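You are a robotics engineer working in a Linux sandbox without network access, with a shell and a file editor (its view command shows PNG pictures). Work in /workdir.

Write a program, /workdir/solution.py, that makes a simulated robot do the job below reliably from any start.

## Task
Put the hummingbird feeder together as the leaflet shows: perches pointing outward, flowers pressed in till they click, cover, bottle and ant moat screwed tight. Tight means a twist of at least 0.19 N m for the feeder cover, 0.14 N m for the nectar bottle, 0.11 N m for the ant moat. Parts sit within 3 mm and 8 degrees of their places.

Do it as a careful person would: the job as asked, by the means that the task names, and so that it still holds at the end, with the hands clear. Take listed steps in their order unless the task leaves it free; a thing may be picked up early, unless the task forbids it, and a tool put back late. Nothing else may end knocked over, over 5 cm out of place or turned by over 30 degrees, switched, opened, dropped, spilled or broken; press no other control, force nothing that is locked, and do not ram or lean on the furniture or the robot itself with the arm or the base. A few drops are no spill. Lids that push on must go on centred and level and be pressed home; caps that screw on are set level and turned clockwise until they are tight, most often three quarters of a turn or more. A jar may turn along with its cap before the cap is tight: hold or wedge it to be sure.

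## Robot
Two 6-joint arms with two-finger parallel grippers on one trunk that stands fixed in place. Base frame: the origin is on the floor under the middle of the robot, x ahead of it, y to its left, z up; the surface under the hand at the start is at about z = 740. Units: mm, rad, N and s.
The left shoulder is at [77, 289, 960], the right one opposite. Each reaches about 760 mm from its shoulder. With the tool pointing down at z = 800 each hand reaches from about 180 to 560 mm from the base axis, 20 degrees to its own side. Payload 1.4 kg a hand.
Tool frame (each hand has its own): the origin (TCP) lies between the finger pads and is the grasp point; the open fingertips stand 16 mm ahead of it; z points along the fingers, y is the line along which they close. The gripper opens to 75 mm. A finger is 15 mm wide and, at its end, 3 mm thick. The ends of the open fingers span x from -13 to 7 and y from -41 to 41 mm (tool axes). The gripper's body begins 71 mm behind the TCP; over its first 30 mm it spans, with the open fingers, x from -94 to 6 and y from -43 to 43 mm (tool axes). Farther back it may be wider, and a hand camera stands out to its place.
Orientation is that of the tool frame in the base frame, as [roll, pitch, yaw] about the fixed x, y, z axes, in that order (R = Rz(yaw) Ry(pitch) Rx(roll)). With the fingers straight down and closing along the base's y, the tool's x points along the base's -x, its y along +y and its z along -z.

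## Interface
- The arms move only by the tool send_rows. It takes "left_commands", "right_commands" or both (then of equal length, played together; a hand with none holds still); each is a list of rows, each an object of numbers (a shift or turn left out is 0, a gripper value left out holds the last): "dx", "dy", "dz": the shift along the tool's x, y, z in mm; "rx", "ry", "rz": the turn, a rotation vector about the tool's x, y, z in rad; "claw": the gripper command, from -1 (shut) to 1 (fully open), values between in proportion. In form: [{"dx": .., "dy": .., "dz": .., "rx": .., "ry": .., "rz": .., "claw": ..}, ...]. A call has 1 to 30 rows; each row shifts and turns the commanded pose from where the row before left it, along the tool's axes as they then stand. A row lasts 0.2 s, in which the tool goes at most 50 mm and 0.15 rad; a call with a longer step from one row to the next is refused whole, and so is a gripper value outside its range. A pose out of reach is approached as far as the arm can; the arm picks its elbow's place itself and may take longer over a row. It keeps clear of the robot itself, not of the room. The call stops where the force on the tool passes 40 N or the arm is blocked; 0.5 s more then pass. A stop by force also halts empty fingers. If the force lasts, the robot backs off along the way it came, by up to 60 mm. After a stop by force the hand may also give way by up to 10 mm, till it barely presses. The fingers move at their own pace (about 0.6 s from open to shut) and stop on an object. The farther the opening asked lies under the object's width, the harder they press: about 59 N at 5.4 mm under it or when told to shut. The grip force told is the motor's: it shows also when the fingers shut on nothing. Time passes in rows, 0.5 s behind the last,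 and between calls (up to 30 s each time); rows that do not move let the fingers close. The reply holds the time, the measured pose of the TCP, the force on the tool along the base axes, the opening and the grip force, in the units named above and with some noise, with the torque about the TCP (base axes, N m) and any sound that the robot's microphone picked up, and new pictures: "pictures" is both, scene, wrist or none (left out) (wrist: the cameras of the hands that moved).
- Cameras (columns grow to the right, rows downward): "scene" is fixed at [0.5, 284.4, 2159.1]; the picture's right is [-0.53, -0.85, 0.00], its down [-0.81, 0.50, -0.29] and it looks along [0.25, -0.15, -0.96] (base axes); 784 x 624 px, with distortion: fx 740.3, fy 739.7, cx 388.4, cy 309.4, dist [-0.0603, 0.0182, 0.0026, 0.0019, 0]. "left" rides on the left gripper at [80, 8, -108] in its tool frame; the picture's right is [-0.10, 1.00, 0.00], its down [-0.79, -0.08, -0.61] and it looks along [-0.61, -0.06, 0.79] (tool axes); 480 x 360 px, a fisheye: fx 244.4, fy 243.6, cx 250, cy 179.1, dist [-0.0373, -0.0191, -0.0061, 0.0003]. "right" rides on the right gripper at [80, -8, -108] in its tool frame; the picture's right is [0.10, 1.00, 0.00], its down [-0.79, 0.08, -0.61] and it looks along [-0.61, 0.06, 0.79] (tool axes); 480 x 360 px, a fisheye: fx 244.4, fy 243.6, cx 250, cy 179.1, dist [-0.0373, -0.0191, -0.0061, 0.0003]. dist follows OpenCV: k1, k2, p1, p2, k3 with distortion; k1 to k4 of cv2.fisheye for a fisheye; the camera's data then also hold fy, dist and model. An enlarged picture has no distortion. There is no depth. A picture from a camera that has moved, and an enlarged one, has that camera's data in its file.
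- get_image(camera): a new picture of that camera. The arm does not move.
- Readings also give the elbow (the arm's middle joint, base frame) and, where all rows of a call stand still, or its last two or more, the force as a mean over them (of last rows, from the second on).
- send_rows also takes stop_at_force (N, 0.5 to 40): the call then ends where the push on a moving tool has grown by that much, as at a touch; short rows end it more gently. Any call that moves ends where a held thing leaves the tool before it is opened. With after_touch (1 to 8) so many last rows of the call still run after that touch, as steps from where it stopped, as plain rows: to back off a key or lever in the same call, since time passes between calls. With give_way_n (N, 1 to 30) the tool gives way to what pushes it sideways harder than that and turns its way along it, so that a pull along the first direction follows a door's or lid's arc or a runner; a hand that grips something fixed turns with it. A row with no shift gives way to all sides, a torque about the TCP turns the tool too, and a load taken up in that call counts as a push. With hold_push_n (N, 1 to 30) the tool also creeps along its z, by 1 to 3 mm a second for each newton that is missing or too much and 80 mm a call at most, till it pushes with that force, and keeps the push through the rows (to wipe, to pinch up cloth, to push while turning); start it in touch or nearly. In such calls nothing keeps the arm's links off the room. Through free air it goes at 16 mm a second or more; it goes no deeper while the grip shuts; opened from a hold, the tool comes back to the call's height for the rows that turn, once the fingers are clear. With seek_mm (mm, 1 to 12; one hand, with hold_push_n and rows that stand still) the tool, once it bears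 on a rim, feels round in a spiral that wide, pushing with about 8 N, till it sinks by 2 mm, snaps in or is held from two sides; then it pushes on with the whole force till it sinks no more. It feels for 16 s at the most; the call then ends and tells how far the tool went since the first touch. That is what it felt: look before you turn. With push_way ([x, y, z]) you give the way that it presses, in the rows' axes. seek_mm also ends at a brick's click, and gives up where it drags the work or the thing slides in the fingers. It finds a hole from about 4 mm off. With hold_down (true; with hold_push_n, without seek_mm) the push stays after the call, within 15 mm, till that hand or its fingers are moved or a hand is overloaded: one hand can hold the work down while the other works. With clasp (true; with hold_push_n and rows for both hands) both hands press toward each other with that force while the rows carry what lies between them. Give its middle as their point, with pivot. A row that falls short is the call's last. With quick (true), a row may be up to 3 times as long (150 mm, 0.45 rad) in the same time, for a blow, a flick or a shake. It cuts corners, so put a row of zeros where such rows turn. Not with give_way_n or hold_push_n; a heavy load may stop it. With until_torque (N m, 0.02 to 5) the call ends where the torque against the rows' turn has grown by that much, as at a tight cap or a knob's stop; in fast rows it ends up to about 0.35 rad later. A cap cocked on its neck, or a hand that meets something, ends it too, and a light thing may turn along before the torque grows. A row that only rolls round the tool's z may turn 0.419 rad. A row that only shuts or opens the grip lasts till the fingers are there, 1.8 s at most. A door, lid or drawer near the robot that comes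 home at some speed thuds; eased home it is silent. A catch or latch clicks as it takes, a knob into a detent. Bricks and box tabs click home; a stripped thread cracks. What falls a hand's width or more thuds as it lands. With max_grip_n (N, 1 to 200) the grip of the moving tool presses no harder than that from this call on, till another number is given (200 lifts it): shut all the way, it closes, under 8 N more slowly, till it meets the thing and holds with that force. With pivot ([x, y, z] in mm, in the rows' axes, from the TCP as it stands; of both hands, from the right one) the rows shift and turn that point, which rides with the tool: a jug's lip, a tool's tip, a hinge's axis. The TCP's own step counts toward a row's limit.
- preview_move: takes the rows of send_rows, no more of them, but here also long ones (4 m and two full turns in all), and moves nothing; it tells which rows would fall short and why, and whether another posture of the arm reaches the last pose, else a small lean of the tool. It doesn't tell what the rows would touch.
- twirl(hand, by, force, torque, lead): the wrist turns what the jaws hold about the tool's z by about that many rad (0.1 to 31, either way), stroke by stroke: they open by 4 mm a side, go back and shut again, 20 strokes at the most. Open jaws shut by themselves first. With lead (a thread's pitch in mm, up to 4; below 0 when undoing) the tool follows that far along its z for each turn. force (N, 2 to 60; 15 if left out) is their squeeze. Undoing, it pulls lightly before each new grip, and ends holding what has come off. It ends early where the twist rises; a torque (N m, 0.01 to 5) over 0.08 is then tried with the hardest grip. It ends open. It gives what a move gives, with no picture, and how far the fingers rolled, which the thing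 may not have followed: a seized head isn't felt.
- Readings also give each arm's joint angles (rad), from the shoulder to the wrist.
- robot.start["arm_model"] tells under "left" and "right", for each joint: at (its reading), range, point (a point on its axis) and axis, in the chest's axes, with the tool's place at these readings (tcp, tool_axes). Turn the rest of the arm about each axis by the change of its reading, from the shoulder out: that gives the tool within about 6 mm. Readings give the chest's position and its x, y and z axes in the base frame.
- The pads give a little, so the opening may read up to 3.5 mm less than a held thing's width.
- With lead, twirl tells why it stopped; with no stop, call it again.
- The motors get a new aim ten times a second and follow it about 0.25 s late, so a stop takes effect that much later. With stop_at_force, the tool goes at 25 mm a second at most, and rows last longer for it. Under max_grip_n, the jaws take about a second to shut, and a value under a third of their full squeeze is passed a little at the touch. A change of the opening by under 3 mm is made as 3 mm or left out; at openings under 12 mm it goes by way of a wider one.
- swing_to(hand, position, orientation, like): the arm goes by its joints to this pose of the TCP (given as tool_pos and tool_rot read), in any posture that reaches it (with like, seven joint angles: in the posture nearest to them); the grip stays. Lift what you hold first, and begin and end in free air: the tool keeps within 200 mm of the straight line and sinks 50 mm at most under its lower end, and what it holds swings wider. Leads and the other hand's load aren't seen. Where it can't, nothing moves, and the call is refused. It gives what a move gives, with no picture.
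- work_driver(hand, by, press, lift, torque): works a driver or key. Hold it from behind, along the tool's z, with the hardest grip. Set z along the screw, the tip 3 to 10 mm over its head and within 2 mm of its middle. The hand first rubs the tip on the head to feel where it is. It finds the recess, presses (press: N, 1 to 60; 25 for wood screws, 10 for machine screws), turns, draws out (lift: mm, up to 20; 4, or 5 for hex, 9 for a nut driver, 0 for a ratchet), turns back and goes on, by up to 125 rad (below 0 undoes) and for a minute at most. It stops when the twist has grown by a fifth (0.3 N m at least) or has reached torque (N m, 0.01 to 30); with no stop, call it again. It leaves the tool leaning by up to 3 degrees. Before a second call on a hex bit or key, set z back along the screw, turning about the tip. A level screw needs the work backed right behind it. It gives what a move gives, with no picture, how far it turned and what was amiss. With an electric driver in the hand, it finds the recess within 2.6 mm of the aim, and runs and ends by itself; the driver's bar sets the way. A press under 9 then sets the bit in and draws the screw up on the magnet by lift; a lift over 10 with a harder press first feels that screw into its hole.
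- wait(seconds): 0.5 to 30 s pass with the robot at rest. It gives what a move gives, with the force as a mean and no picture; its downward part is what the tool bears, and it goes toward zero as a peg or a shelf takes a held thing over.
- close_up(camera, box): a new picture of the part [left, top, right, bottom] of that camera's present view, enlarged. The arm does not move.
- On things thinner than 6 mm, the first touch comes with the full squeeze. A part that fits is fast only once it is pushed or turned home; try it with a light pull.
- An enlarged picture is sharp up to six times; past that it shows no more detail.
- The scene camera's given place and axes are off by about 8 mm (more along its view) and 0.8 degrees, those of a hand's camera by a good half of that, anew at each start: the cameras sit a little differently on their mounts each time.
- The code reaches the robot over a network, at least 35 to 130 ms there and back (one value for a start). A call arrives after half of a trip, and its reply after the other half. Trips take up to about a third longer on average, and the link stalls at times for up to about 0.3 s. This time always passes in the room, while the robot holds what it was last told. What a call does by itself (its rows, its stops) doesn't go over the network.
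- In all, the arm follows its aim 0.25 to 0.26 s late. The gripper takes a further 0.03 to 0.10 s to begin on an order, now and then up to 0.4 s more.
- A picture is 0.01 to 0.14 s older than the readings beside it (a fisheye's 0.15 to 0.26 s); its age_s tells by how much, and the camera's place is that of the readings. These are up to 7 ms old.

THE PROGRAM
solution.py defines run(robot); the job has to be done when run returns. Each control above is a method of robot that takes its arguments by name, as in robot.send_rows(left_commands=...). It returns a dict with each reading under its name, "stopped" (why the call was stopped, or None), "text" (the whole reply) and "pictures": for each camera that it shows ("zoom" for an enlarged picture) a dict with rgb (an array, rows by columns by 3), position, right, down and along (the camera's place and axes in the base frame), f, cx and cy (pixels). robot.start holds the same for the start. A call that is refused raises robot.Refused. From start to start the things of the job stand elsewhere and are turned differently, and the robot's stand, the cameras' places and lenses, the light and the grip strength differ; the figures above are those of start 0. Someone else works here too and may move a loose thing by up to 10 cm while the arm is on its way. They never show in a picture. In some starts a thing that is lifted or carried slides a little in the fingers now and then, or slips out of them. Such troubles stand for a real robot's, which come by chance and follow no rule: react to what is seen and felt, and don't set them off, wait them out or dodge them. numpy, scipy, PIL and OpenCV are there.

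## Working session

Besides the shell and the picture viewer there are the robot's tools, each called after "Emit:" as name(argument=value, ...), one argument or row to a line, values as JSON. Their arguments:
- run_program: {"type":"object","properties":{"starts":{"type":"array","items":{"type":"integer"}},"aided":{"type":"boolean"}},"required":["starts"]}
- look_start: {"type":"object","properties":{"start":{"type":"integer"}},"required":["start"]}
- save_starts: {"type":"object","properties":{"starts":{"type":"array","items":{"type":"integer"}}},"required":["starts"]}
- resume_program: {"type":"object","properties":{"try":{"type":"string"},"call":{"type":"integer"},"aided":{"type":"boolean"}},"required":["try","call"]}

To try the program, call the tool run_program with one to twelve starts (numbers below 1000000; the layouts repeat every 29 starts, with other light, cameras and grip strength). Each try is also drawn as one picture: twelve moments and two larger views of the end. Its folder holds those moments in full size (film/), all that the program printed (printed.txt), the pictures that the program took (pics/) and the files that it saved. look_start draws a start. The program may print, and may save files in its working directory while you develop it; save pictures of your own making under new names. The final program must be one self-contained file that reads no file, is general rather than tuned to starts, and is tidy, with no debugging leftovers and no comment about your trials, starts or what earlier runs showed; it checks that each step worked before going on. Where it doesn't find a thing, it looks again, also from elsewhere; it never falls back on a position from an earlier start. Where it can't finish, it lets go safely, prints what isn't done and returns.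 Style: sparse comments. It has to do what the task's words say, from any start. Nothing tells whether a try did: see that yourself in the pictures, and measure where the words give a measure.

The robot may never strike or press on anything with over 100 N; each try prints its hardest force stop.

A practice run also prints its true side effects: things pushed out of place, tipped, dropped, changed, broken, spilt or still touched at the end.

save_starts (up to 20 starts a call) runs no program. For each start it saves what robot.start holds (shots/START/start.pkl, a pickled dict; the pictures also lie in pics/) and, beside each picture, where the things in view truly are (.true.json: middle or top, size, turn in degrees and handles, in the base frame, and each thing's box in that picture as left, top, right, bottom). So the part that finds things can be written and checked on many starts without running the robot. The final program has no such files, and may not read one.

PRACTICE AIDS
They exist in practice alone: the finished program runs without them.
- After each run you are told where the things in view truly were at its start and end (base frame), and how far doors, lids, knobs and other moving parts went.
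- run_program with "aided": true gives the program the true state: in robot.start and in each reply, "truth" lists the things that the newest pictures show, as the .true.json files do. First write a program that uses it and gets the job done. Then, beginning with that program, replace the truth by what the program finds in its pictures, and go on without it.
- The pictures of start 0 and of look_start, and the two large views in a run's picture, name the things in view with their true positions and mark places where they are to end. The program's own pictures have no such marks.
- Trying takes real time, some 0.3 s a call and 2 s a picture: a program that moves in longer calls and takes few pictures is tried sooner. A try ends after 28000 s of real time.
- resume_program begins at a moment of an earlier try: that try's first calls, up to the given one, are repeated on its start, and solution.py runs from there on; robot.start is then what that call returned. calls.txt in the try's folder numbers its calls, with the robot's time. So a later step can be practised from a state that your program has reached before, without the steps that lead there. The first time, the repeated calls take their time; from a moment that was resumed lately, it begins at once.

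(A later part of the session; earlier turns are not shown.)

```bash
cd /workdir/dev; cat t64.py; cat stable.py; cat src/f_room.py
```

```text
from exp import *
import glob, os, types, sys
job=ck.restore(None,'/workdir/runs/060_start430/ck_345.pkl'); room=job.room; job.robot=room.robot=types.SimpleNamespace(n=0)
perch=next(t for t in room.things if t.shape is PERCH and not t.fitted)
room.basin.local=room.basin.local@turn(Z,-110)
for arm in room.arms:
    arm.reading=arm.to_reading(room.home(arm)); arm.joints.note(joint_angles(inverse(arm.shoulder)@arm.reading)[0])
r=np.random.default_rng(0)
for roll in (-73,-80,-86,-90):
 for dz in (1,0,-1.5):
  out=[]
  for k in range(6):
    p=shift(z=dz)@PERCH.resting(turn(Z,55+r.normal(0,1))@turn(Y,-14+r.normal(0,1))@turn(X,roll+r.normal(0,1)),np.array([424,489,0.]))
    perch.hang(None,p,variance(1,1,1,2,2,2))
    c,m=job.planner.cheapest(perch,job.seats(perch)); out.append(f"{c:.0f}{'-'.join(x[1].kind[:3] for x in m) if m else ''}")
  print(roll,dz,*out)
from exp import *
from scipy.spatial import Delaunay
def com(shape):
    r=np.random.default_rng(0); P=r.uniform(shape.corners.min(0),shape.corners.max(0),(200000,3))
    ins=np.zeros(len(P),bool)
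    for p in shape.pieces: ins|=((P@p.planes[:,:3].T+p.planes[:,3]).max(1)<0)
    return P[ins].mean(0)
def stable(shape,n=1500,fold=None):
    c=com(shape); H=shape.hull-c; r=np.random.default_rng(1); out=[]
    hull=ConvexHull(H); eq=hull.equations
    for d in unit(r.normal(size=(n,3))):
        for it in range(400):
            v=H[(H@d).argmax()]; g=v-d*(v@d); d=unit(d-g*0.004*(1 if it<300 else 0.2))
        out.append(d)
    out=np.array(out); groups=[]
    for d in out:
        key=d if shape is PERCH else np.array([np.hypot(d[0],d[1]),0,d[2]])
        for g in groups:
            if g[0]@key>np.cos(np.radians(5)): g[1]+=1; break
        else: groups.append([key,1,d])
    return c,sorted(groups,key=lambda g:-g[1])
def way(d):
    pitch=np.degrees(np.arcsin(d[0])); roll=np.degrees(np.arctan2(-d[1],-d[2])); return pitch,roll
if __name__=='__main__':
    for s in (PERCH,FLOWER,MOAT):
        c,g=stable(s,500); print(s.name,c.round(1),[(np.round(way(d)).tolist(),round(np.degrees(np.arccos(-d[2]))),k) for _,k,d in g])
# ---------------------------------------------------------------- the room

def turns(tilts, step, spins=(0,), top=360):
    return [turn(Z, yaw) @ turn(Y, lean) @ turn(Z, spin) for lean in tilts
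            for yaw in (np.arange(0, top, step) if lean % 180 else [0]) for spin in spins]


FLAT = (BASIN, COVER, BOARD, BLOCK)
PERCH_REST = 27.0
LIKELY = {BASIN: turns([0], 0, range(0, 72, 6)), COVER: turns([0], 0, range(0, 72, 12)),
          BOARD: turns([0], 0, range(0, 180, 6)), BLOCK: turns([0], 0, range(0, 180, 9)),
          PERCH: [turn(Z, yaw) @ turn(Y, pitch) @ turn(X, roll) for yaw in range(0, 360, 10)
                  for pitch, roll in ((PERCH_REST, 0), (0, 0), (-16, 73), (-16, -73), (5, 180))],
          FLOWER: turns((0, 22, 45, 68, 90, 124, 150, 180), 20, (0, 24, 48)),
          BOTTLE: turns((0, 90), 5), MOAT: turns((0, 80, 100), 12, range(0, 180, 45))}
USUAL_TILT = {BASIN: 0, COVER: 0, BOARD: 0, BLOCK: 0, PERCH: PERCH_REST, FLOWER: 0, BOTTLE: 90, MOAT: 90}
ANY_WAY, ALL_ROUND = turns(range(0, 181, 20), 20, range(0, 360, 24)), turns([0], 0, range(0, 360, 6))
AREAS = {BASIN: (3000, 24000), COVER: (3000, 20000), BOARD: (7000, 48000), BLOCK: (2000, 14000),
         PERCH: (110, 1500), FLOWER: (110, 1200), MOAT: (450, 3600), BOTTLE: (150, 9000)}
SLIDES = np.array([(x, 0, z, 0, pitch, 0) for x, z in ((0, 0), (4, 0), (-4, 0), (0, 4), (0, -4))
                   for pitch in (-12, 0, 12)])
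FLIPS = {shape: shift(z=waist) @ turn(X, 180) @ shift(z=-waist) for shape, waist in ((BOTTLE, 95.4), (FLOWER, 1.3))}
CHEST = Convex(box((0, 171), (-425, 425), (700, 880)))


class Room:
    """What is known of the things on the table, and how to look at them and move among them."""

    def __init__(self, robot):
        self.robot, self.estimate = robot, Estimate()
        self.arms = [Arm(robot, side, self.estimate) for side in SIDE]
        data = robot.start['pictures']['scene']
        self.scene = Camera(self.estimate, 'scene', data, None, given_pose(data), variance(6, 6, 12, 0.7, 0.7, 0.7))
        shapes = [BASIN, COVER, BOARD, BLOCK, BOTTLE, MOAT] + [PERCH] * 5 + [FLOWER] * 5
        self.things = [Thing(self.estimate, shape) for shape in shapes]
        self.footprints, self.hints = [], []
        self.basin, self.cover, self.board, self.block, self.bottle, self.moat = self.things[:6]

    def known(self, *without):
        return [thing for thing in self.things if thing.known and self.root(thing).known and thing not in without]

    def holder(self, thing):
        return next((arm for arm in self.arms if arm.load is thing), None)

    def other(self, arm):
        return self.arms[arm is self.arms[0]]

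    # Pictures

    def snap(self, camera, box=None):
        if box is None:
            data = self.robot.get_image(camera=camera.name)['pictures'][camera.name]
        else:
            data = self.robot.close_up(camera=camera.name, box=box)['pictures']['zoom']
        return Picture(data, camera, camera.balance)

    def zoom(self, camera, points, margin):
        """An enlarged picture that shows these points with a margin around them."""
        lens, seen = camera.lens, moved(inverse(camera.pose()), points)
        pixels, rim_width = lens.pixels(seen), (30 * lens.fisheye, 0)
        low, high = np.clip([pixels.min(0), pixels.max(0)], 0, lens.size)
        scale = lens.focal[0] / norm(seen).mean()
        side = np.clip((high - low).max() + 2 * margin * scale, max(lens.size[0] / 7, 87 * scale), 300)
        corner = np.clip((low + high - side) / 2, rim_width, lens.size - rim_width - side)
        return self.snap(camera, [int(v) for v in (*corner, *(corner + side))])

    def around(self, camera, *without):
        view = inverse(camera.pose())
        return ([(thing.shape, view @ thing.pose()) for thing in self.known(*without)]
                + [(gripper(arm.opening), view @ arm.pose()) for arm in self.arms])

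    def find_fingers(self, arm):
        """Finds where the camera truly sits on its hand, from the open fingers in its picture."""
        shape = Shape('fingers', 'black', fingers(arm.opening, ((0, 3), (2, 4)), 0))
        roots = Shape('roots', 'black', fingers(arm.opening + 1, ((3, 5), (4, 7))))
        picture = self.zoom(arm.camera, moved(arm.pose(), shape.corners[shape.corners[:, 2] > -15]), 22)
        poses = [inverse(MOUNT[arm.side]) @ shift(x, y, z) for x in (-5, 5) for y in (-5, 5) for z in (-5, 5)]
        spread = variance(6, 6, 6, 0.2, 0.2, 0.2)
        best = max((Match(shape, picture, pose, spread, [(roots, pose)], 30) for pose in poses),
                   key=lambda match: match.merit)
        best = Match(shape, picture, frame(poses[0][:3, :3], best.pose[:3, 3]), spread, [(roots, best.pose)], 8)
        print('fingers', arm.side, round(best.score, 2), best.merit, untwist(inverse(best.pose) @ inverse(MOUNT[arm.side])))  # DEV
        if best.score > 0.7:
            arm.camera.local = inverse(best.pose)
        return best.score > 0.7

    def doubt(self, thing, slack):
        """Covariance for a thing that may have been pushed by about slack."""
        if thing.shape in FLAT and thing.parent is None:
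            return variance(slack, slack, 0, 0, 0, slack)
        return variance(slack, slack, slack, 2 * slack, 2 * slack, 2 * slack)

    def root(self, thing):
        return self.root(thing.parent) if isinstance(thing.parent, Thing) else thing

    def parts(self, thing):
        return [part for part in self.things if part is not thing and self.root(part) is thing]

    def accept(self, camera, thing, match):
        helping = bool(camera.arm and self.other(camera.arm).load)
        for slack in (0, 2, 10):
            self.estimate.loosen(self.root(thing), self.doubt(self.root(thing), slack))
            news, surprise = self.estimate.weigh(camera, thing, match, bearing=helping)
            if surprise < 35:
                break
        self.last = surprise, slack, match.score, match.merit  # DEV
        self.estimate.update(*news)

    def track(self, picture, thing, thorough=True):
        """Refines a thing's pose from a picture: True if it shows about where expected, None if it may, else False."""
        pose, _, spread = self.estimate.expect(picture.camera, thing)
        spread = 4 * spread + variance(1, 1, 1, 1, 1, 1)
        scale = picture.focal[0] / norm(pose[:3, 3])
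        reach = np.clip(scale * np.sqrt(np.trace(spread[:3, :3])), 6, 26)
        others = self.around(picture.camera, thing)
        self.last = 'hidden' and 0  # DEV
        if pose[2, 3] < 30 or len(outline(thing.shape, pose, picture, others)[0]) < 22:
            return None
        match = Match(thing.shape, picture, pose, spread, others, reach)
        wide, in_hand = variance(3, 3, 3, 6, 6, 6), thorough and self.holder(thing)
        for good, slides in ((0.78, SLIDES), (0.5, SLIDES * (3, 1, 3, 1, 0.5, 1)),
                             (0.5, SLIDES * (2, 1, 2, 1, 2.2, 1))):
            if in_hand and match.score < good:
                hand = pose @ inverse(thing.local)
                slid = max((Match(thing.shape, picture, hand @ twist(slide) @ thing.local, wide, others, 26)
                            for slide in slides), key=lambda match: match.merit)
                match = slid if slid.score > match.score + 0.1 and slid.merit > match.merit + 6 else match
        if thorough and thing.shape in FLIPS and self.root(thing) is thing:
            flipped = Match(thing.shape, picture, match.pose @ FLIPS[thing.shape], wide, others, 10)
            if flipped.merit > match.merit + 10 and flipped.score > 0.7:
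                print('   flipped', thing.shape.name, match.merit, flipped.merit)  # DEV
                thing.hang(thing.parent, picture.camera.pose() @ flipped.pose, wide)
                match = flipped
        self.last = match.score, match.merit  # DEV
        needed = 0.45 if in_hand else 0.55 if thing.parent else 0.65 if thing.shape.rings else 0.73
        if match.score < needed or match.hits < 22:
            return None if match.score > 0.42 else False
        self.accept(picture.camera, thing, match)
        return True

    def floors(self, thing, eye, place):
        """Heights of the surfaces that a thing may lie on, if it is seen towards a place."""
        floors = [TABLE]
        for other in self.known() if thing.shape not in FLAT else ():
            pose, core = other.pose(), other.shape.core
            ray = (place - eye)[None] @ pose[:3, :3]
            if other.shape in FLAT and core.entry(moved(inverse(pose), eye), ray)[0] < np.inf:
                floors.append(pose[2, 3] + core.high[2])
        return floors

    def recognise(self, picture, thing, place, lenience=0.0, ways=None):
        """The best match of a loose thing near a place, over the ways that it may lie; a poor one leaves a hint."""
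        shape, eye, parts = thing.shape, picture.camera.pose(), self.parts(thing)
        whole = shape.carrying([(part.shape, inverse(thing.pose()) @ part.pose(), part.fitted) for part in parts])
        others, last = self.around(picture.camera, thing, *parts), inverse(eye) @ thing.pose()
        spread = variance(20, 20, 20, 2, 2, 10) if shape in FLAT else variance(20, 20, 20, 12, 12, 12)

        def unmoved(match):
            return thing.known and shape not in FLAT and alike(shape.nearest(match.pose, last), last)

        def worth(match):
            return match.merit - 4 * (abs(tilt(eye @ match.pose) - USUAL_TILT[shape]) > 6) + 12 * unmoved(match)

        matches = [Match(whole, picture, last, spread, others, 12)] if thing.known else []
        for floor in self.floors(thing, eye[:3, 3], place):
            poses = []
            for way in ways or (ALL_ROUND if parts else LIKELY[shape]):
                pose = shape.resting(way, place, floor)
                rise = (moved(pose, shape.centre)[2] - place[2]) / (eye[2, 3] - place[2])
                poses.append(inverse(eye) @ shift(*(rise * (eye[:3, 3] - place))[:2]) @ pose)
            poses = [pose for pose in poses if moved(pose, shape.centre)[2] > 40]
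            matches += search(whole, picture, poses, spread, others) if poses else []
        if not matches:
            return None
        best = max(matches, key=worth)
        if shape in FLIPS:
            best = max(best, Match(whole, picture, best.pose @ FLIPS[shape], spread, others, 10), key=worth)
        if (thing.known or parts) and best.score > 0.5:
            twins = shape.nearest(best.pose, last) @ shape.symmetries[:None if parts else 1]
            matches = [Match(whole, picture, pose, spread, others, 3) for pose in twins]
            best = max(matches, key=lambda match: match.merit + 8 * (match is matches[0]))
        foot = moved(eye @ best.pose, shape.corners)[:, 2].min() - TABLE
        doubt = 12 + 0.04 * norm(best.pose[:3, 3])
        self.last = best.score, best.merit, foot  # DEV
        needed = 0.6 if parts else 0.65 if shape.rings or unmoved(best) else 0.75 - lenience
        if best.score > needed and best.merit > 20 - 80 * lenience and -doubt < foot < doubt + 35 * (shape not in FLAT):
            return best
        self.hints.append((shape, place, best.score))

    def adopt(self, camera, thing, match):
        """Takes a match as the thing's pose, afresh unless it agrees with what was known."""
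        pose = camera.pose() @ match.pose
        afresh = not thing.known or self.estimate.weigh(camera, thing, match)[1] > 60
        if afresh:
            if thing.shape in FLAT:
                self.lay(thing, pose, 50, 30)
            else:
                thing.hang(None, pose, variance(50, 50, 50, 30, 30, 30))
            thing.known = True
        self.accept(camera, thing, match)
        if afresh and thing.shape not in FLAT:
            self.rest(thing, camera)

    def lay(self, thing, pose, slack, swing):
        thing.hang(None, shift(z=TABLE - pose[2, 3]) @ levelled(pose), variance(slack, slack, 0.2, 0.05, 0.05, swing))

    def turned(self, picture, thing):
        """Finds how a part has turned on its seat."""
        pose, others = inverse(picture.camera.pose()) @ thing.pose(), self.around(picture.camera, thing)
        best = max((Match(thing.shape, picture, pose @ turn(Z, angle), variance(1, 1, 2, 1, 1, 6), others, 14)
                    for angle in range(-36, 36, 8)), key=lambda match: match.merit)
        thing.local = thing.local @ turn(Z, untwist(inverse(pose) @ best.pose)[5])
        self.track(picture, thing)

    def rest(self, thing, camera):
        """A loose thing lies on the table, unless it is seen against something that could bear it."""
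        eye, place = camera.pose()[:3, 3], thing.middle()
        height = place[2] - thing.corners()[:, 2].min()
        places = eye + np.outer((TABLE + height + np.array([0, 25]) - eye[2]) / (place - eye)[2], place - eye)
        for other in self.known():
            corners = moved(inverse(other.pose()), places) * (1, 1, 0) + (0, 0, 5)
            if other.shape in FLAT and min(piece.distance(corners, 20) for piece in other.shape.pieces) < 10:
                return self.estimate.ground(thing, TABLE + 10, 8)
        self.estimate.ground(thing, TABLE, 0.7)

    def spots(self, picture, thing):
        """Places where a wide picture has the thing's colour and nothing known accounts for it."""
        shape, eye = thing.shape, picture.camera.pose()
        taken = np.zeros(picture.size[::-1], np.uint8)
        for other, pose in self.around(picture.camera, thing):
            if other.colour == shape.colour:
                picture.paint(other.pieces, pose, taken)
        mask = picture.colour('ring' if shape.rings else shape.colour)[1].astype(np.uint8)
        mask &= 1 - cv2.dilate(taken, np.ones((9, 9)))
        if shape.rings:
            _, labels, stats, _ = cv2.connectedComponentsWithStats(mask)
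            mask &= stats[labels, 2:4].max(-1) >= 12
            span = 45 * picture.focal[0] / (eye[2, 3] - TABLE)
            mask = cv2.morphologyEx(mask, cv2.MORPH_CLOSE, np.ones((int(span) | 1,) * 2))
        _, _, stats, centres = cv2.connectedComponentsWithStats(mask)
        places = []
        for area, centre in zip(stats[1:, cv2.CC_STAT_AREA], centres[1:]):
            ray = eye[:3, :3] @ picture.ray(centre) if area > 12 else np.zeros(3)
            if ray[2] < -0.4:
                run = (TABLE + min(shape.centre[2], 28) + 4 - eye[2, 3]) / ray[2]
                if AREAS[shape][0] < area * (run / picture.focal[0]) ** 2 < AREAS[shape][1]:
                    places.append(eye[:3, 3] + run * ray)
        return places

    def reach_of(self, place):
        return min(norm(place[:2] - arm.shoulder[:2, 3]) for arm in self.arms)

    def discover(self, wide, things, lenience=0.0, limit=3):
        """Looks closely where a wide picture may show things."""
        failed = []
        for thing in things:
            places = [place for place in self.spots(wide, thing) if self.reach_of(place) < 790 and place[0] > 170
                      and not any(shape is thing.shape and norm(place - spot) < 8 for shape, spot in failed)]
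            for place in sorted(places, key=self.reach_of)[:limit]:
                picture = self.zoom(wide.camera, place[None], thing.shape.radius * 1.25 + 12)
                match = self.recognise(picture, thing, place, lenience)
                if not match and wide.camera.arm and thing.shape in (PERCH, FLOWER, MOAT):
                    match = self.recognise(picture, thing, place, lenience, ANY_WAY)
                print('   discover', wide.camera.name, thing.shape.name, place.round(), np.round(self.last, 2), bool(match))  # DEV
                if match:
                    self.adopt(wide.camera, thing, match)
                    break
                failed.append((thing.shape, place))

    def scan(self, camera, things, lenience=0.0, limit=3):
        """Searches a camera's view; from afar, the pale bottle shows only in enlarged tiles."""
        plain = [thing for thing in things if camera.arm or thing is not self.bottle]
        self.discover(self.snap(camera), plain, lenience, limit)
        tiles = np.array([(x, y, TABLE + 40) for x in (370, 620) for y in (-500, -250, 0, 250, 500)], float)
        for place in sorted(tiles, key=lambda place: norm(place - (520, -250, TABLE))):
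            sight = moved(inverse(camera.pose()), place)
            in_view = not camera.arm or norm(sight) < 650 and unit(sight)[2] > 0.55
            if in_view and self.bottle in things and not self.bottle.known:
                self.discover(self.zoom(camera, place[None], 175), [self.bottle], lenience)

    def look(self, arm, thing, points=None, margin=6):
        """Takes a close picture of a thing, or of points near it, and refines its pose."""
        spread = self.estimate.expect(arm.camera, thing)[2]
        margin += min(50, 2 * np.sqrt(np.trace(spread[:3, :3])))
        picture = self.zoom(arm.camera, thing.corners() if points is None else points, margin)
        if arm.load not in (None, thing):
            self.estimate.loosen(arm.load, variance(0.15, 0.15, 0.15, *[9 / arm.load.shape.radius] * 3))
            self.track(picture, arm.load, thorough=False)
        seen = self.track(picture, thing)
        if thing is self.basin and self.cover.fitted:
            seen = max(seen, self.track(picture, self.cover), key=[None, False, True].index)
        if not seen and thing.parent is None:
            match = self.recognise(picture, thing, thing.middle())
            if match:
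                self.adopt(arm.camera, thing, match)
                seen = True
        print('   look', self.robot.n, arm.side, thing.shape.name, seen, np.round(self.last, 2), thing.middle().round(1), tilt(thing.pose()).round(1))  # DEV
        return seen

    def look_around(self, arm, thing):
        """Refines the poses of the things that lie close to one."""
        place = thing.middle()
        for other in self.known(thing, *self.parts(thing)):
            near = norm(moved(other.pose(), other.shape.surface) - place).min() < thing.shape.radius + 22
            if near and other.parent is None:
                self.track(self.zoom(arm.camera, place[None], thing.shape.radius + 60), other)
                print('   around', other.shape.name, np.round(self.last, 2))  # DEV

    # Room to move

    def ground(self):
        """Axes and bounds of the rectangle around all places where things were found: that much is table."""
        yaw = np.degrees(np.arctan2(*self.board.pose()[1::-1, 0])) if self.board.known else 0
        axes = turn(Z, 45 - (yaw + 45) % 90)[:2, :2]
        points = np.vstack(self.footprints)[:, :2] @ axes.T
        return axes, points.min(0), points.max(0)

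    def obstacles(self, arm, *without, parked=False):
        """Points on all that the arm may meet, large solids, balls that fill the other arm, the leaflet's least x."""
        other, things = self.other(arm), self.known(arm.load, *without)
        if not self.basin.known and self.parts(self.basin):
            things += [self.basin, *self.parts(self.basin)]
        pose = self.home(other) if parked else other.pose()
        points = [moved(thing.pose(), thing.shape.surface) for thing in things]
        points.append(moved(pose, gripper(other.opening).surface))
        solids = [(thing.shape.core, inverse(thing.pose())) for thing in things if thing.shape.radius > 50]
        back = max([620] + [corners[:, 0].max() for corners in self.footprints])
        return np.vstack(points), solids, other.body(other.solve(pose)[0]), back

    def clearance(self, arm, pose, opening, obstacles, load=None, limit=25.0):
        """The least distance from the hand at a pose, and from a load (shape, pose in the hand), to anything."""
        points, solids, balls, back = obstacles
        hand = gripper(opening)
        corners, body = moved(pose, hand.corners), arm.body(arm.solve(pose)[0])
        least = min(CHEST.distance(moved(pose, hand.surface), limit),
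                    corners[:, 2].min() - TABLE, body[:, 2].min() - 45 - TABLE,
                    (back + 35 + 0.2 * (corners[:, 2] - TABLE) - corners[:, 0]).min(),
                    norm(balls[:, None] - body).min() - 100, norm(balls[:, None] - corners).min() - 60,
                    *(solid.distance(moved(local, corners), limit) for solid, local in solids))
        high = points[points[:, 2] > body[-12:, 2].min() - 45 - limit]
        least = min(least, norm(high[:, None] - body[-12:]).min(initial=np.inf) - 45)
        for shape, place in [(hand, pose)] + ([(load[0], pose @ load[1])] if load else []):
            within = np.square(points - moved(place, shape.centre)) @ np.ones(3) < (shape.radius + limit) ** 2
            near = moved(inverse(place), points[within])
            least = min([least] + [piece.distance(near, limit) for piece in shape.pieces])
        return least

    def raised(self, arm, pose, height):
        """A pose higher up, leaning or drawn in as far as the arm's reach demands."""
        inward = unit(arm.shoulder[:2, 3] - pose[:2, 3])
        for pull, lean in ((0, 0), (0, 8), (0, -8), (0.3, 0), (0, 16), (0, -16), (0.3, 16),
                           (0.7, 0), (0.7, 25), (1.2, 0), (1.2, 35)):
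            tipped = twist(np.array([0, 0, 0, -inward[1], inward[0], 0]) * lean) @ pose
            via = frame(tipped[:3, :3], pose[:3, 3] + (*(pull * height * inward), height))
            if arm.solve(via)[1] > 2:
                return via
        return self.raised(arm, pose, height - 20) if height > 20 else pose

    def route(self, arm, goal, opening):
        """Tool poses from here to a goal: the lowest of some arches that stays clear, or else a detour."""
        obstacles, start = self.obstacles(arm), arm.pose()
        load = (arm.load.shape, arm.load.local) if arm.load else None
        width = max(opening, arm.opening)

        def room(pose):
            foot = moved(pose @ load[1], load[0].corners)[:, 2].min() - TABLE if load else np.inf
            return min(foot, self.clearance(arm, pose, width, obstacles, load))

        def detours():
            low, chance = min(start[2, 3], goal[2, 3]), np.random.default_rng(0)
            arches = []
            for height in (0, 25, 55, 90, 130, 180, 240, 300):
                arches.append([self.raised(arm, pose, max(0, low + height - pose[2, 3])) for pose in (start, goal)])
                yield arches[-1]
            for first, last in arches[::2]:
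                yield first, self.home(arm), last
            for first, last in arches * 25:
                middle = arm.true_pose(arm.solve(np.array([first, last]))[0].mean(0) + chance.normal(0, 22, 6))
                if best[0] < -3 and arm.solve(middle)[1] > 4:
                    yield first, middle, last

        ends, best = (room(start), room(goal)), (-np.inf, None)
        for vias in detours():
            path = self.sweep(arm, [start, *vias, goal], 22.0 if load else 32.0)
            spare = np.inf
            for pose in path:
                needed = min(16, *(0.6 * min(end, 15) - 1 + 0.2 * gap(pose, place)[0]
                                   for end, place in zip(ends, (start, goal))))
                spare = min(spare, room(pose) - needed)
                if spare < min(0, best[0]):
                    break
            if spare >= 0:
                return path
            best = max(best, (spare, path), key=lambda pair: pair[0])
        if best[0] < -8:
            raise NoWay('no clear way was found')
        return best[1]

    def sweep(self, arm, poses, pace):
        """Steps through poses by the joints, slowing down at each."""
        path = []
        for a, b in zip(poses, poses[1:]):
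            first, last = arm.solve(a)[0], arm.solve(b)[0]
            fine = arm.true_pose(np.linspace(first, last, 11))
            steps = np.array([gap(c, d) for c, d in zip(fine, fine[1:])]).max(0) * 10
            count = int(np.ceil(max(steps[0] / pace, steps[1] / 6.5) - 0.01))
            if count:
                strides = np.minimum(np.minimum(np.arange(count + 2), np.arange(count + 2)[::-1]), 2) + 1
                path += list(arm.true_pose(first + np.outer(np.cumsum(strides) / strides.sum(), last - first)))
        return path or poses[-1:]

    def travel(self, arm, goal, opening=None):
        arm.go(self.route(arm, goal, arm.opening if opening is None else opening), opening)
        if gap(arm.pose(), goal)[0] > 8:
            arm.go(arm.straight(goal))

    def home(self, arm):
        return pointing_down((270, 470 * SIDE[arm.side], 985), 35 * SIDE[arm.side], 10)

    def viewpoints(self, arm, place, distances, floor,
                   leans=(-15, 0, 15, 30), yaws=(-60, -30, 0, 30, 60), rolls=(-40, 0, 40)):
        """Tool poses that show a place in the free part of the camera's picture."""
        heading = np.degrees(np.arctan2(*(place[:2] - arm.shoulder[:2, 3])[::-1]))
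        sight = turn(X, 18)[:3, 2]
        poses = []
        for distance, yaw, lean, roll in itertools.product(distances, yaws, leans, rolls):
            pose = pointing_down((0, 0, 0), heading + yaw, lean, roll)
            poses.append(shift(*(place - moved(pose @ arm.camera.local, distance * sight))) @ pose)
        poses = np.array(poses)
        return poses[(arm.solve(poses)[1] > 8) & (poses[:, 2, 3] > floor) & (poses[:, 0, 3] > 190)]

    def hidden(self, arm, poses, points, *without):
        """The share of the points that is hidden from an arm's camera at each of some tool poses."""
        other, eyes = self.other(arm), (poses @ arm.camera.local)[:, :3, 3]
        screens = [(thing.shape, thing.pose()) for thing in self.known(*without)]
        screens.append((gripper(other.opening), other.pose()))
        blocked = np.zeros((len(points), len(eyes)), bool)
        for row, point in zip(blocked, points):
            row |= (norm(np.cross(other.body()[:, None] - point, unit(eyes - point))) < 50).any(0)
            for piece in gripper(arm.opening).pieces:
                row |= piece.entry(arm.camera.local[:3, 3], np.einsum('ni,nij->nj', point - eyes, poses[:, :3, :3])) < 1
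            for shape, pose in screens:
                for piece in shape.pieces:
                    row |= piece.entry(moved(inverse(pose), point), (eyes - point) @ pose[:3, :3]) < 1
        return blocked.mean(0)
```

```bash
cd /workdir/dev; cat src/h_job.py
```

```text
# ---------------------------------------------------------------- handling

SQUEEZE = {BASIN: [200], COVER: [200], PERCH: [200], FLOWER: [6, 200], BOTTLE: [30], MOAT: [30]}
TILES = np.array([(x, y, TABLE + 8) for x in (310, 470, 630) for y in range(-550, 551, 220)], float)


class Handler:
    """Finds things, picks them up and puts them down."""

    def __init__(self, robot):
        self.robot, self.room = robot, Room(robot)
        self.planner, self.strayed, self.troubled = Planner(self.room), [], set()

    def missing(self):
        return [thing for thing in self.room.things if not thing.known]

    def park(self, *arms):
        for arm in arms:
            if gap(arm.pose(), self.room.home(arm))[0] > 20:
                self.room.travel(arm, self.room.home(arm))

    def view(self, arm, points, distances, rate, *without, **options):
        """Takes the camera to a free viewpoint with little in its way that rates low by its angles and offset."""
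        room, place = self.room, points.mean(0)
        unseen = 110 if room.bottle in room.known() else 260 if room.bottle.known else 210
        poses = room.viewpoints(arm, place, distances, TABLE + (unseen if self.missing() else 70), **options)
        costs = rate(arm.solve(poses)[0], (poses @ arm.camera.local)[:, :3, 3] - place)
        costs += 200 * room.hidden(arm, poses, points, *without) + 1000 * self.planner.failed(arm, poses)
        obstacles, load = room.obstacles(arm), arm.load and (arm.load.shape, arm.load.local)
        free = (pose for pose in poses[np.argsort(costs)[:np.isfinite(costs).sum()]]
                if room.clearance(arm, pose, arm.opening, obstacles, load, 50) > 40)
        for pose in itertools.islice(free, 8):
            with contextlib.suppress(NoWay):
                self.planner.tried = arm, pose
                room.travel(arm, pose)
                return True

    def views(self, count, arm, points, distances, *without, **options):
        """Yields at near and steep viewpoints that show points from different sides."""
        sides = []

        def rate(angles, offsets):
            likeness = np.max([unit(offsets) @ side for side in sides] + [np.full(len(offsets), 0.4)], 0)
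            ease = 0.2 * norm(angles[:, 3:]) + 0.2 * norm(offsets) - 100 * unit(offsets)[:, 2]
            return np.where(likeness < 0.95, ease + 250 * likeness, np.inf)

        while len(sides) < count and self.view(arm, points, distances, rate, *without, **options):
            sides.append(unit(arm.camera.pose()[:3, 3] - points.mean(0)))
            yield

    def survey(self):
        room = self.room
        blind = [arm for arm in room.arms if not room.find_fingers(arm)]
        self.park(*room.arms)
        room.scan(room.scene, self.missing())
        self.search([room.basin, room.cover, room.board, room.bottle])
        for arm in room.arms:
            self.park(room.other(arm))
            self.calibrate(arm, arm in blind)
        self.park(*room.arms)
        self.search(self.missing())
        room.footprints = [thing.corners() for thing in room.known()]

    def calibrate(self, arm, blind):
        """Looks at the large things from postures that differ most, which shows the arm's errors."""
        room, postures = self.room, [arm.solve(arm.pose())[0]]
        blind = blind and not room.find_fingers(arm)
        marks = sorted((thing for thing in room.known() if thing.shape in FLAT[:3]),
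                       key=lambda thing: norm(thing.middle() - arm.shoulder[:3, 3]))

        def rate(angles, _):
            return -np.min([norm(angles - posture) for posture in postures], 0)

        for mark in [*marks[:2], room.basin, *marks[:2]]:
            if mark.known and self.view(arm, mark.middle()[None], (240, 310, 380), rate, mark):
                postures.append(arm.solve(arm.pose())[0])
                blind = blind and not room.find_fingers(arm)
                if room.look(arm, mark) is False:
                    self.lose(mark)
                if self.missing():
                    room.scan(arm.camera, self.missing(), limit=1)

    def lose(self, thing):
        if self.room.holder(thing):
            self.room.holder(thing).load = None
        thing.hang(None, thing.pose(), np.eye(6))
        thing.known = thing.fitted = False
        self.strayed.append(thing)

    def leads(self, lost):
        """Places where lost things may be, the likeliest first."""
        shapes, last = [thing.shape for thing in lost], lost[0].middle()
        twins = [thing.middle() for thing in self.room.known() if thing.shape in shapes]
        hints = [(place, score) for shape, place, score in self.room.hints
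                 if shape in shapes and all(norm(place - twin) > 30 for twin in twins)]
        hints += [(last, 0)] * bool(last[2] > 500)
        hints.sort(key=lambda hint: norm(hint[0] - last) - 2000 * max(hint[1] - 0.55, 0))
        return [place for place, _ in hints]

    def search(self, things, lenience=0.0):
        """Looks for lost things with the hands' cameras where they are, from above, and then from place to place."""
        room, tiles, visited = self.room, list(TILES), []

        def lost():
            return [thing for thing in things if not thing.known]

        def visit(place, count, distances):
            arm = room.arms[int(place[1] < 0)]
            self.park(room.other(arm))
            for _ in self.views(count, arm, place + box((-8, 8), (-8, 8), [0]), distances):
                room.scan(arm.camera, lost() if lenience else self.missing(), lenience)
                if not lost():
                    return

        for arm in room.arms:
            if lost() and gap(arm.pose(), room.home(arm))[0] > 20:
                room.scan(arm.camera, lost())
        if lost():
            self.park(*room.arms)
            room.scan(room.scene, self.missing())
        while lost() and tiles:
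            hints = [place for place in self.leads(lost()) if all(norm(place - spot) > 45 for spot in visited)]
            if hints and len(visited) < 6:
                visited.append(hints[0])
                visit(visited[-1], 2, (220, 280, 350, 420))
            else:
                tiles.sort(key=lambda place: norm(place - lost()[0].middle()))
                visit(tiles.pop(0), 1, (280, 350, 420))
                if len(tiles) % 6 == 0:
                    room.discover(room.snap(room.scene), lost())
        room.hints = []

    def sight(self, arm, thing, *focus):
        seen = self.room.look(arm, thing, *focus)
        if seen is False and (thing is not arm.load or not arm.holds()):
            self.lose(thing)
            raise Setback(f'the {thing.shape.name} is not where it was')
        return seen

    def nearest_arm(self, place):
        """The arm nearest to a place, with the other out of its way."""
        arm = min(self.room.arms, key=lambda arm: norm(arm.shoulder[:3, 3] - place))
        self.park(self.room.other(arm))
        return arm

    def examine(self, thing):
        arm = self.nearest_arm(thing.middle())
        for _ in self.views(2, arm, thing.middle()[None], (190, 240, 300), thing):
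            self.sight(arm, thing)
            self.room.look_around(arm, thing)

    def close_on(self, arm, thing, grip):
        arm.hold = grip
        for force in SQUEEZE[thing.shape]:
            arm.grip(0, force)
            print('   gripped', self.robot.n, thing.shape.name, arm.opening, grip.width, round(grip.cost, 1), arm.reply[arm.side + '_wrist_force'])  # DEV
            if grip.kind == 'rough':
                grip.width = max(arm.opening, 8)
            if not arm.holds():
                raise Setback(f'the grip on the {thing.shape.name} failed')

    def grasp(self, arm, thing, grip, tool):
        """Closes a hand on a thing, unless it turns out to lie otherwise than was planned for."""
        room, planned, root = self.room, thing.pose(), self.room.root(thing)
        hold = inverse(planned) @ tool

        def aim():
            self.sight(arm, root)
            return renewed()

        def renewed():
            pose = thing.shape.nearest(thing.pose(), planned) @ hold
            floor = max(TABLE, thing.corners()[:, 2].min())
            return shift(z=max(0, floor + 1 - moved(pose, gripper(grip.opening).hull)[:, 2].min())) @ pose

        def as_planned():
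            return alike(planned, thing.shape.nearest(thing.pose(), planned))

        def spare(pose):
            return room.clearance(arm, pose, grip.opening, room.obstacles(arm, thing))

        self.park(room.other(arm))
        self.planner.tried, least = (arm, tool), min(spare(tool), 1.5) - 1.3
        room.travel(arm, tool @ shift(z=-50), grip.opening)
        for back in (22, 0):
            goal = aim()
            if back and root is thing:
                room.look_around(arm, thing)
                goal = renewed()
            if not as_planned() or spare(goal) < least or arm.solve(goal)[1] < 1:
                print('   replan', self.robot.n, as_planned(), spare(goal), least)  # DEV
                return False
            miss = arm.approach(goal @ shift(z=-back), goal @ shift(z=-back - 12), 0.9, 1 if back else 4,
                                aim if thing.shape is FLOWER and not back else None)
        if not as_planned():
            return False
        if miss > (3 if thing.shape in HANDLES else 5):
            raise Setback(f'the hand did not get to the {thing.shape.name}')
        print('   aimed', self.robot.n, untwist(inverse(arm.pose()) @ thing.shape.nearest(thing.pose(), planned) @ hold))  # DEV
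        self.close_on(arm, thing, grip)
        aside = untwist(inverse(arm.pose()) @ thing.shape.nearest(thing.pose(), planned) @ hold)[1]
        root.local = shift(*(-aside * arm.pose()[:3, 1])) @ root.local
        return True

    def way_out(self, thing):
        """Shifts that lift a thing: straight up out of a hole, but sideways first from under another thing."""
        room, upwards = self.room, [shift(z=12), shift(z=25)]
        if any(stand.known and stand.shape.core.distance(moved(inverse(stand.pose()), thing.corners()), 0) < -3
               for stand in (room.board, room.block)):
            return upwards
        points = np.vstack([moved(other.pose(), other.shape.surface)
                            for other in room.known(thing, room.basin, room.cover)])
        points = points[points[:, 2] > thing.corners()[:, 2].min() + 2]

        def spare(way):
            near = moved(inverse(way @ thing.pose()), points)
            return min(piece.distance(near, 3) for piece in thing.shape.pieces)

        least = min(spare(np.eye(4)), 2) - 1
        for reach, heading in [(0, 0), *itertools.product((15, 30, 45), range(0, 360, 30))]:
            x, y, _ = moved(turn(Z, heading), (reach, 0, 0))
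            ways = [shift(x / 2, y / 2, 3), *(shift(x, y, z) for z in (3, 10, 17, 25))]
            if all(spare(way) > least for way in ways):
                return ways if reach else upwards
        return upwards

    def pick(self, arm, thing, grip, tool):
        if self.grasp(arm, thing, grip, tool):
            thing.hang(arm.hand, thing.pose(), variance(1.5, 1.5, 1.5, 4, 4, 4))
            arm.load = thing
            ways = self.way_out(thing)
            print('   way out', ways[-1][:3, 3]) if len(ways) > 2 else 0  # DEV
            arm.go(np.repeat(ways @ arm.pose(), 1 + (len(ways) > 2), 0))
            self.sight(arm, thing)

    def release(self, arm, parent=None, slack=1.0):
        thing = arm.load
        arm.grip(arm.hold.opening)
        thing.hang(parent, thing.pose(), variance(*[slack] * 3, *[2 * slack] * 3))
        arm.load = None

    def set_down(self, arm, tool):
        room, thing = self.room, arm.load
        self.planner.tried = arm, tool
        room.travel(arm, shift(z=20) @ tool)
        held = thing.local
        self.sight(arm, thing)
        if gap(held, thing.local)[1] > 14:
            return
        tips = moved(tool, gripper(arm.hold.opening).hull) - (0, 0, 2.5)
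        tool = shift(z=TABLE - np.vstack([moved(tool @ thing.local, thing.shape.corners), tips])[:, 2].min()) @ tool
        arm.approach(shift(z=4) @ tool, shift(z=16) @ tool, 1.5, 2)
        arm.line(shift(z=-1.5) @ tool, 3.0)
        self.release(arm, slack=3.0)
        if thing.shape in FLAT:
            room.lay(thing, thing.pose(), 4, 4)
        arm.line(arm.pose() @ shift(z=-45))
        self.sight(arm, thing)

    def fetch(self, thing, goals):
        """Gets a thing into a hand that can take it to one of the goals: that arm, and its tool's pose there."""
        if thing in self.troubled and not self.room.holder(thing):
            thing.failures += 1
            self.examine(thing)
        self.troubled.add(thing)
        for _ in range(12):
            moves = self.planner.plan(thing, goals or self.planner.rests(thing))
            arm, grip, take, leave, there = moves[0]
            print(' plan', self.robot.n, thing.shape.name, [(m[0].side, m[1].kind, round(180 - tilt(m[2])), round(180 - tilt(m[3])), m[3][:3, 3].round()) for m in moves])  # DEV
            if arm.load is not thing:
                self.pick(arm, thing, grip, take)
            elif not there:
                self.set_down(arm, leave)
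            else:
                self.troubled.discard(thing)
                return arm, leave
        raise Setback(f'the {thing.shape.name} could not be taken the right way round')

    def carry(self, thing, goals=None):
        """Sets a thing down at one of the goals, or else on any free spot."""
        for _ in range(3):
            self.set_down(*self.fetch(thing, goals))
            if not self.room.holder(thing):
                return
        raise Setback(f'the {thing.shape.name} keeps turning in the hand')

    def empty_hands(self, keep=None):
        for arm in self.room.arms:
            if arm.load not in (None, keep):
                self.carry(arm.load)

    def back_off(self):
        """After a setback: notes what has slipped out, lets go of what is not carried and draws the hands back."""
        self.planner.shun()
        for arm in self.room.arms:
            if arm.load and not arm.holds():
                self.lose(arm.load)
            if not arm.load and arm.hold and arm.opening < arm.hold.opening - 5:
                arm.grip(arm.hold.opening)
            if gap(arm.pose(), self.room.home(arm))[0] > 20:
                ways = [shift(z=30) @ arm.pose()] * bool(arm.load) + [arm.pose() @ shift(z=-back) for back in (40, 20)]
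                arm.line(next((way for way in ways if arm.solve(way)[1] > 0), arm.pose()))

    def take_stock(self):
        """Sees from above whether the things that lie on their own are still where they were."""
        room = self.room
        self.park(*room.arms)
        for thing in [thing for thing in room.known() if not thing.parent and not room.parts(thing)]:
            if room.track(room.zoom(room.scene, thing.corners(), 20), thing) is False:
                print('   stock', self.robot.n, thing.shape.name, thing.middle().round(), room.last)  # DEV
                self.lose(thing)

    def attempt(self, step, *arguments, tries=8):
        trouble = None
        for _ in range(tries):
            try:
                if isinstance(trouble, Bump):
                    self.take_stock()
                return step(*arguments)
            except (Setback, self.robot.Refused, np.linalg.LinAlgError, cv2.error) as error:
                trouble = error
                print('Setback:', trouble)
                print('SETBACK', self.robot.n, trouble)  # DEV
                self.back_off()
        raise Unfinished(trouble)

    def give_up(self):
        """Puts down what the hands hold and draws them back."""
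            self.attempt(self.empty_hands, tries=3)
        for arm in self.room.arms:
                if arm.load:
                    arm.line(shift(z=TABLE - arm.load.corners()[:, 2].min()) @ arm.pose(), 5.0, stop_at_force=10)
                    self.release(arm)
                self.back_off()
                self.attempt(self.park, arm, tries=3)
```

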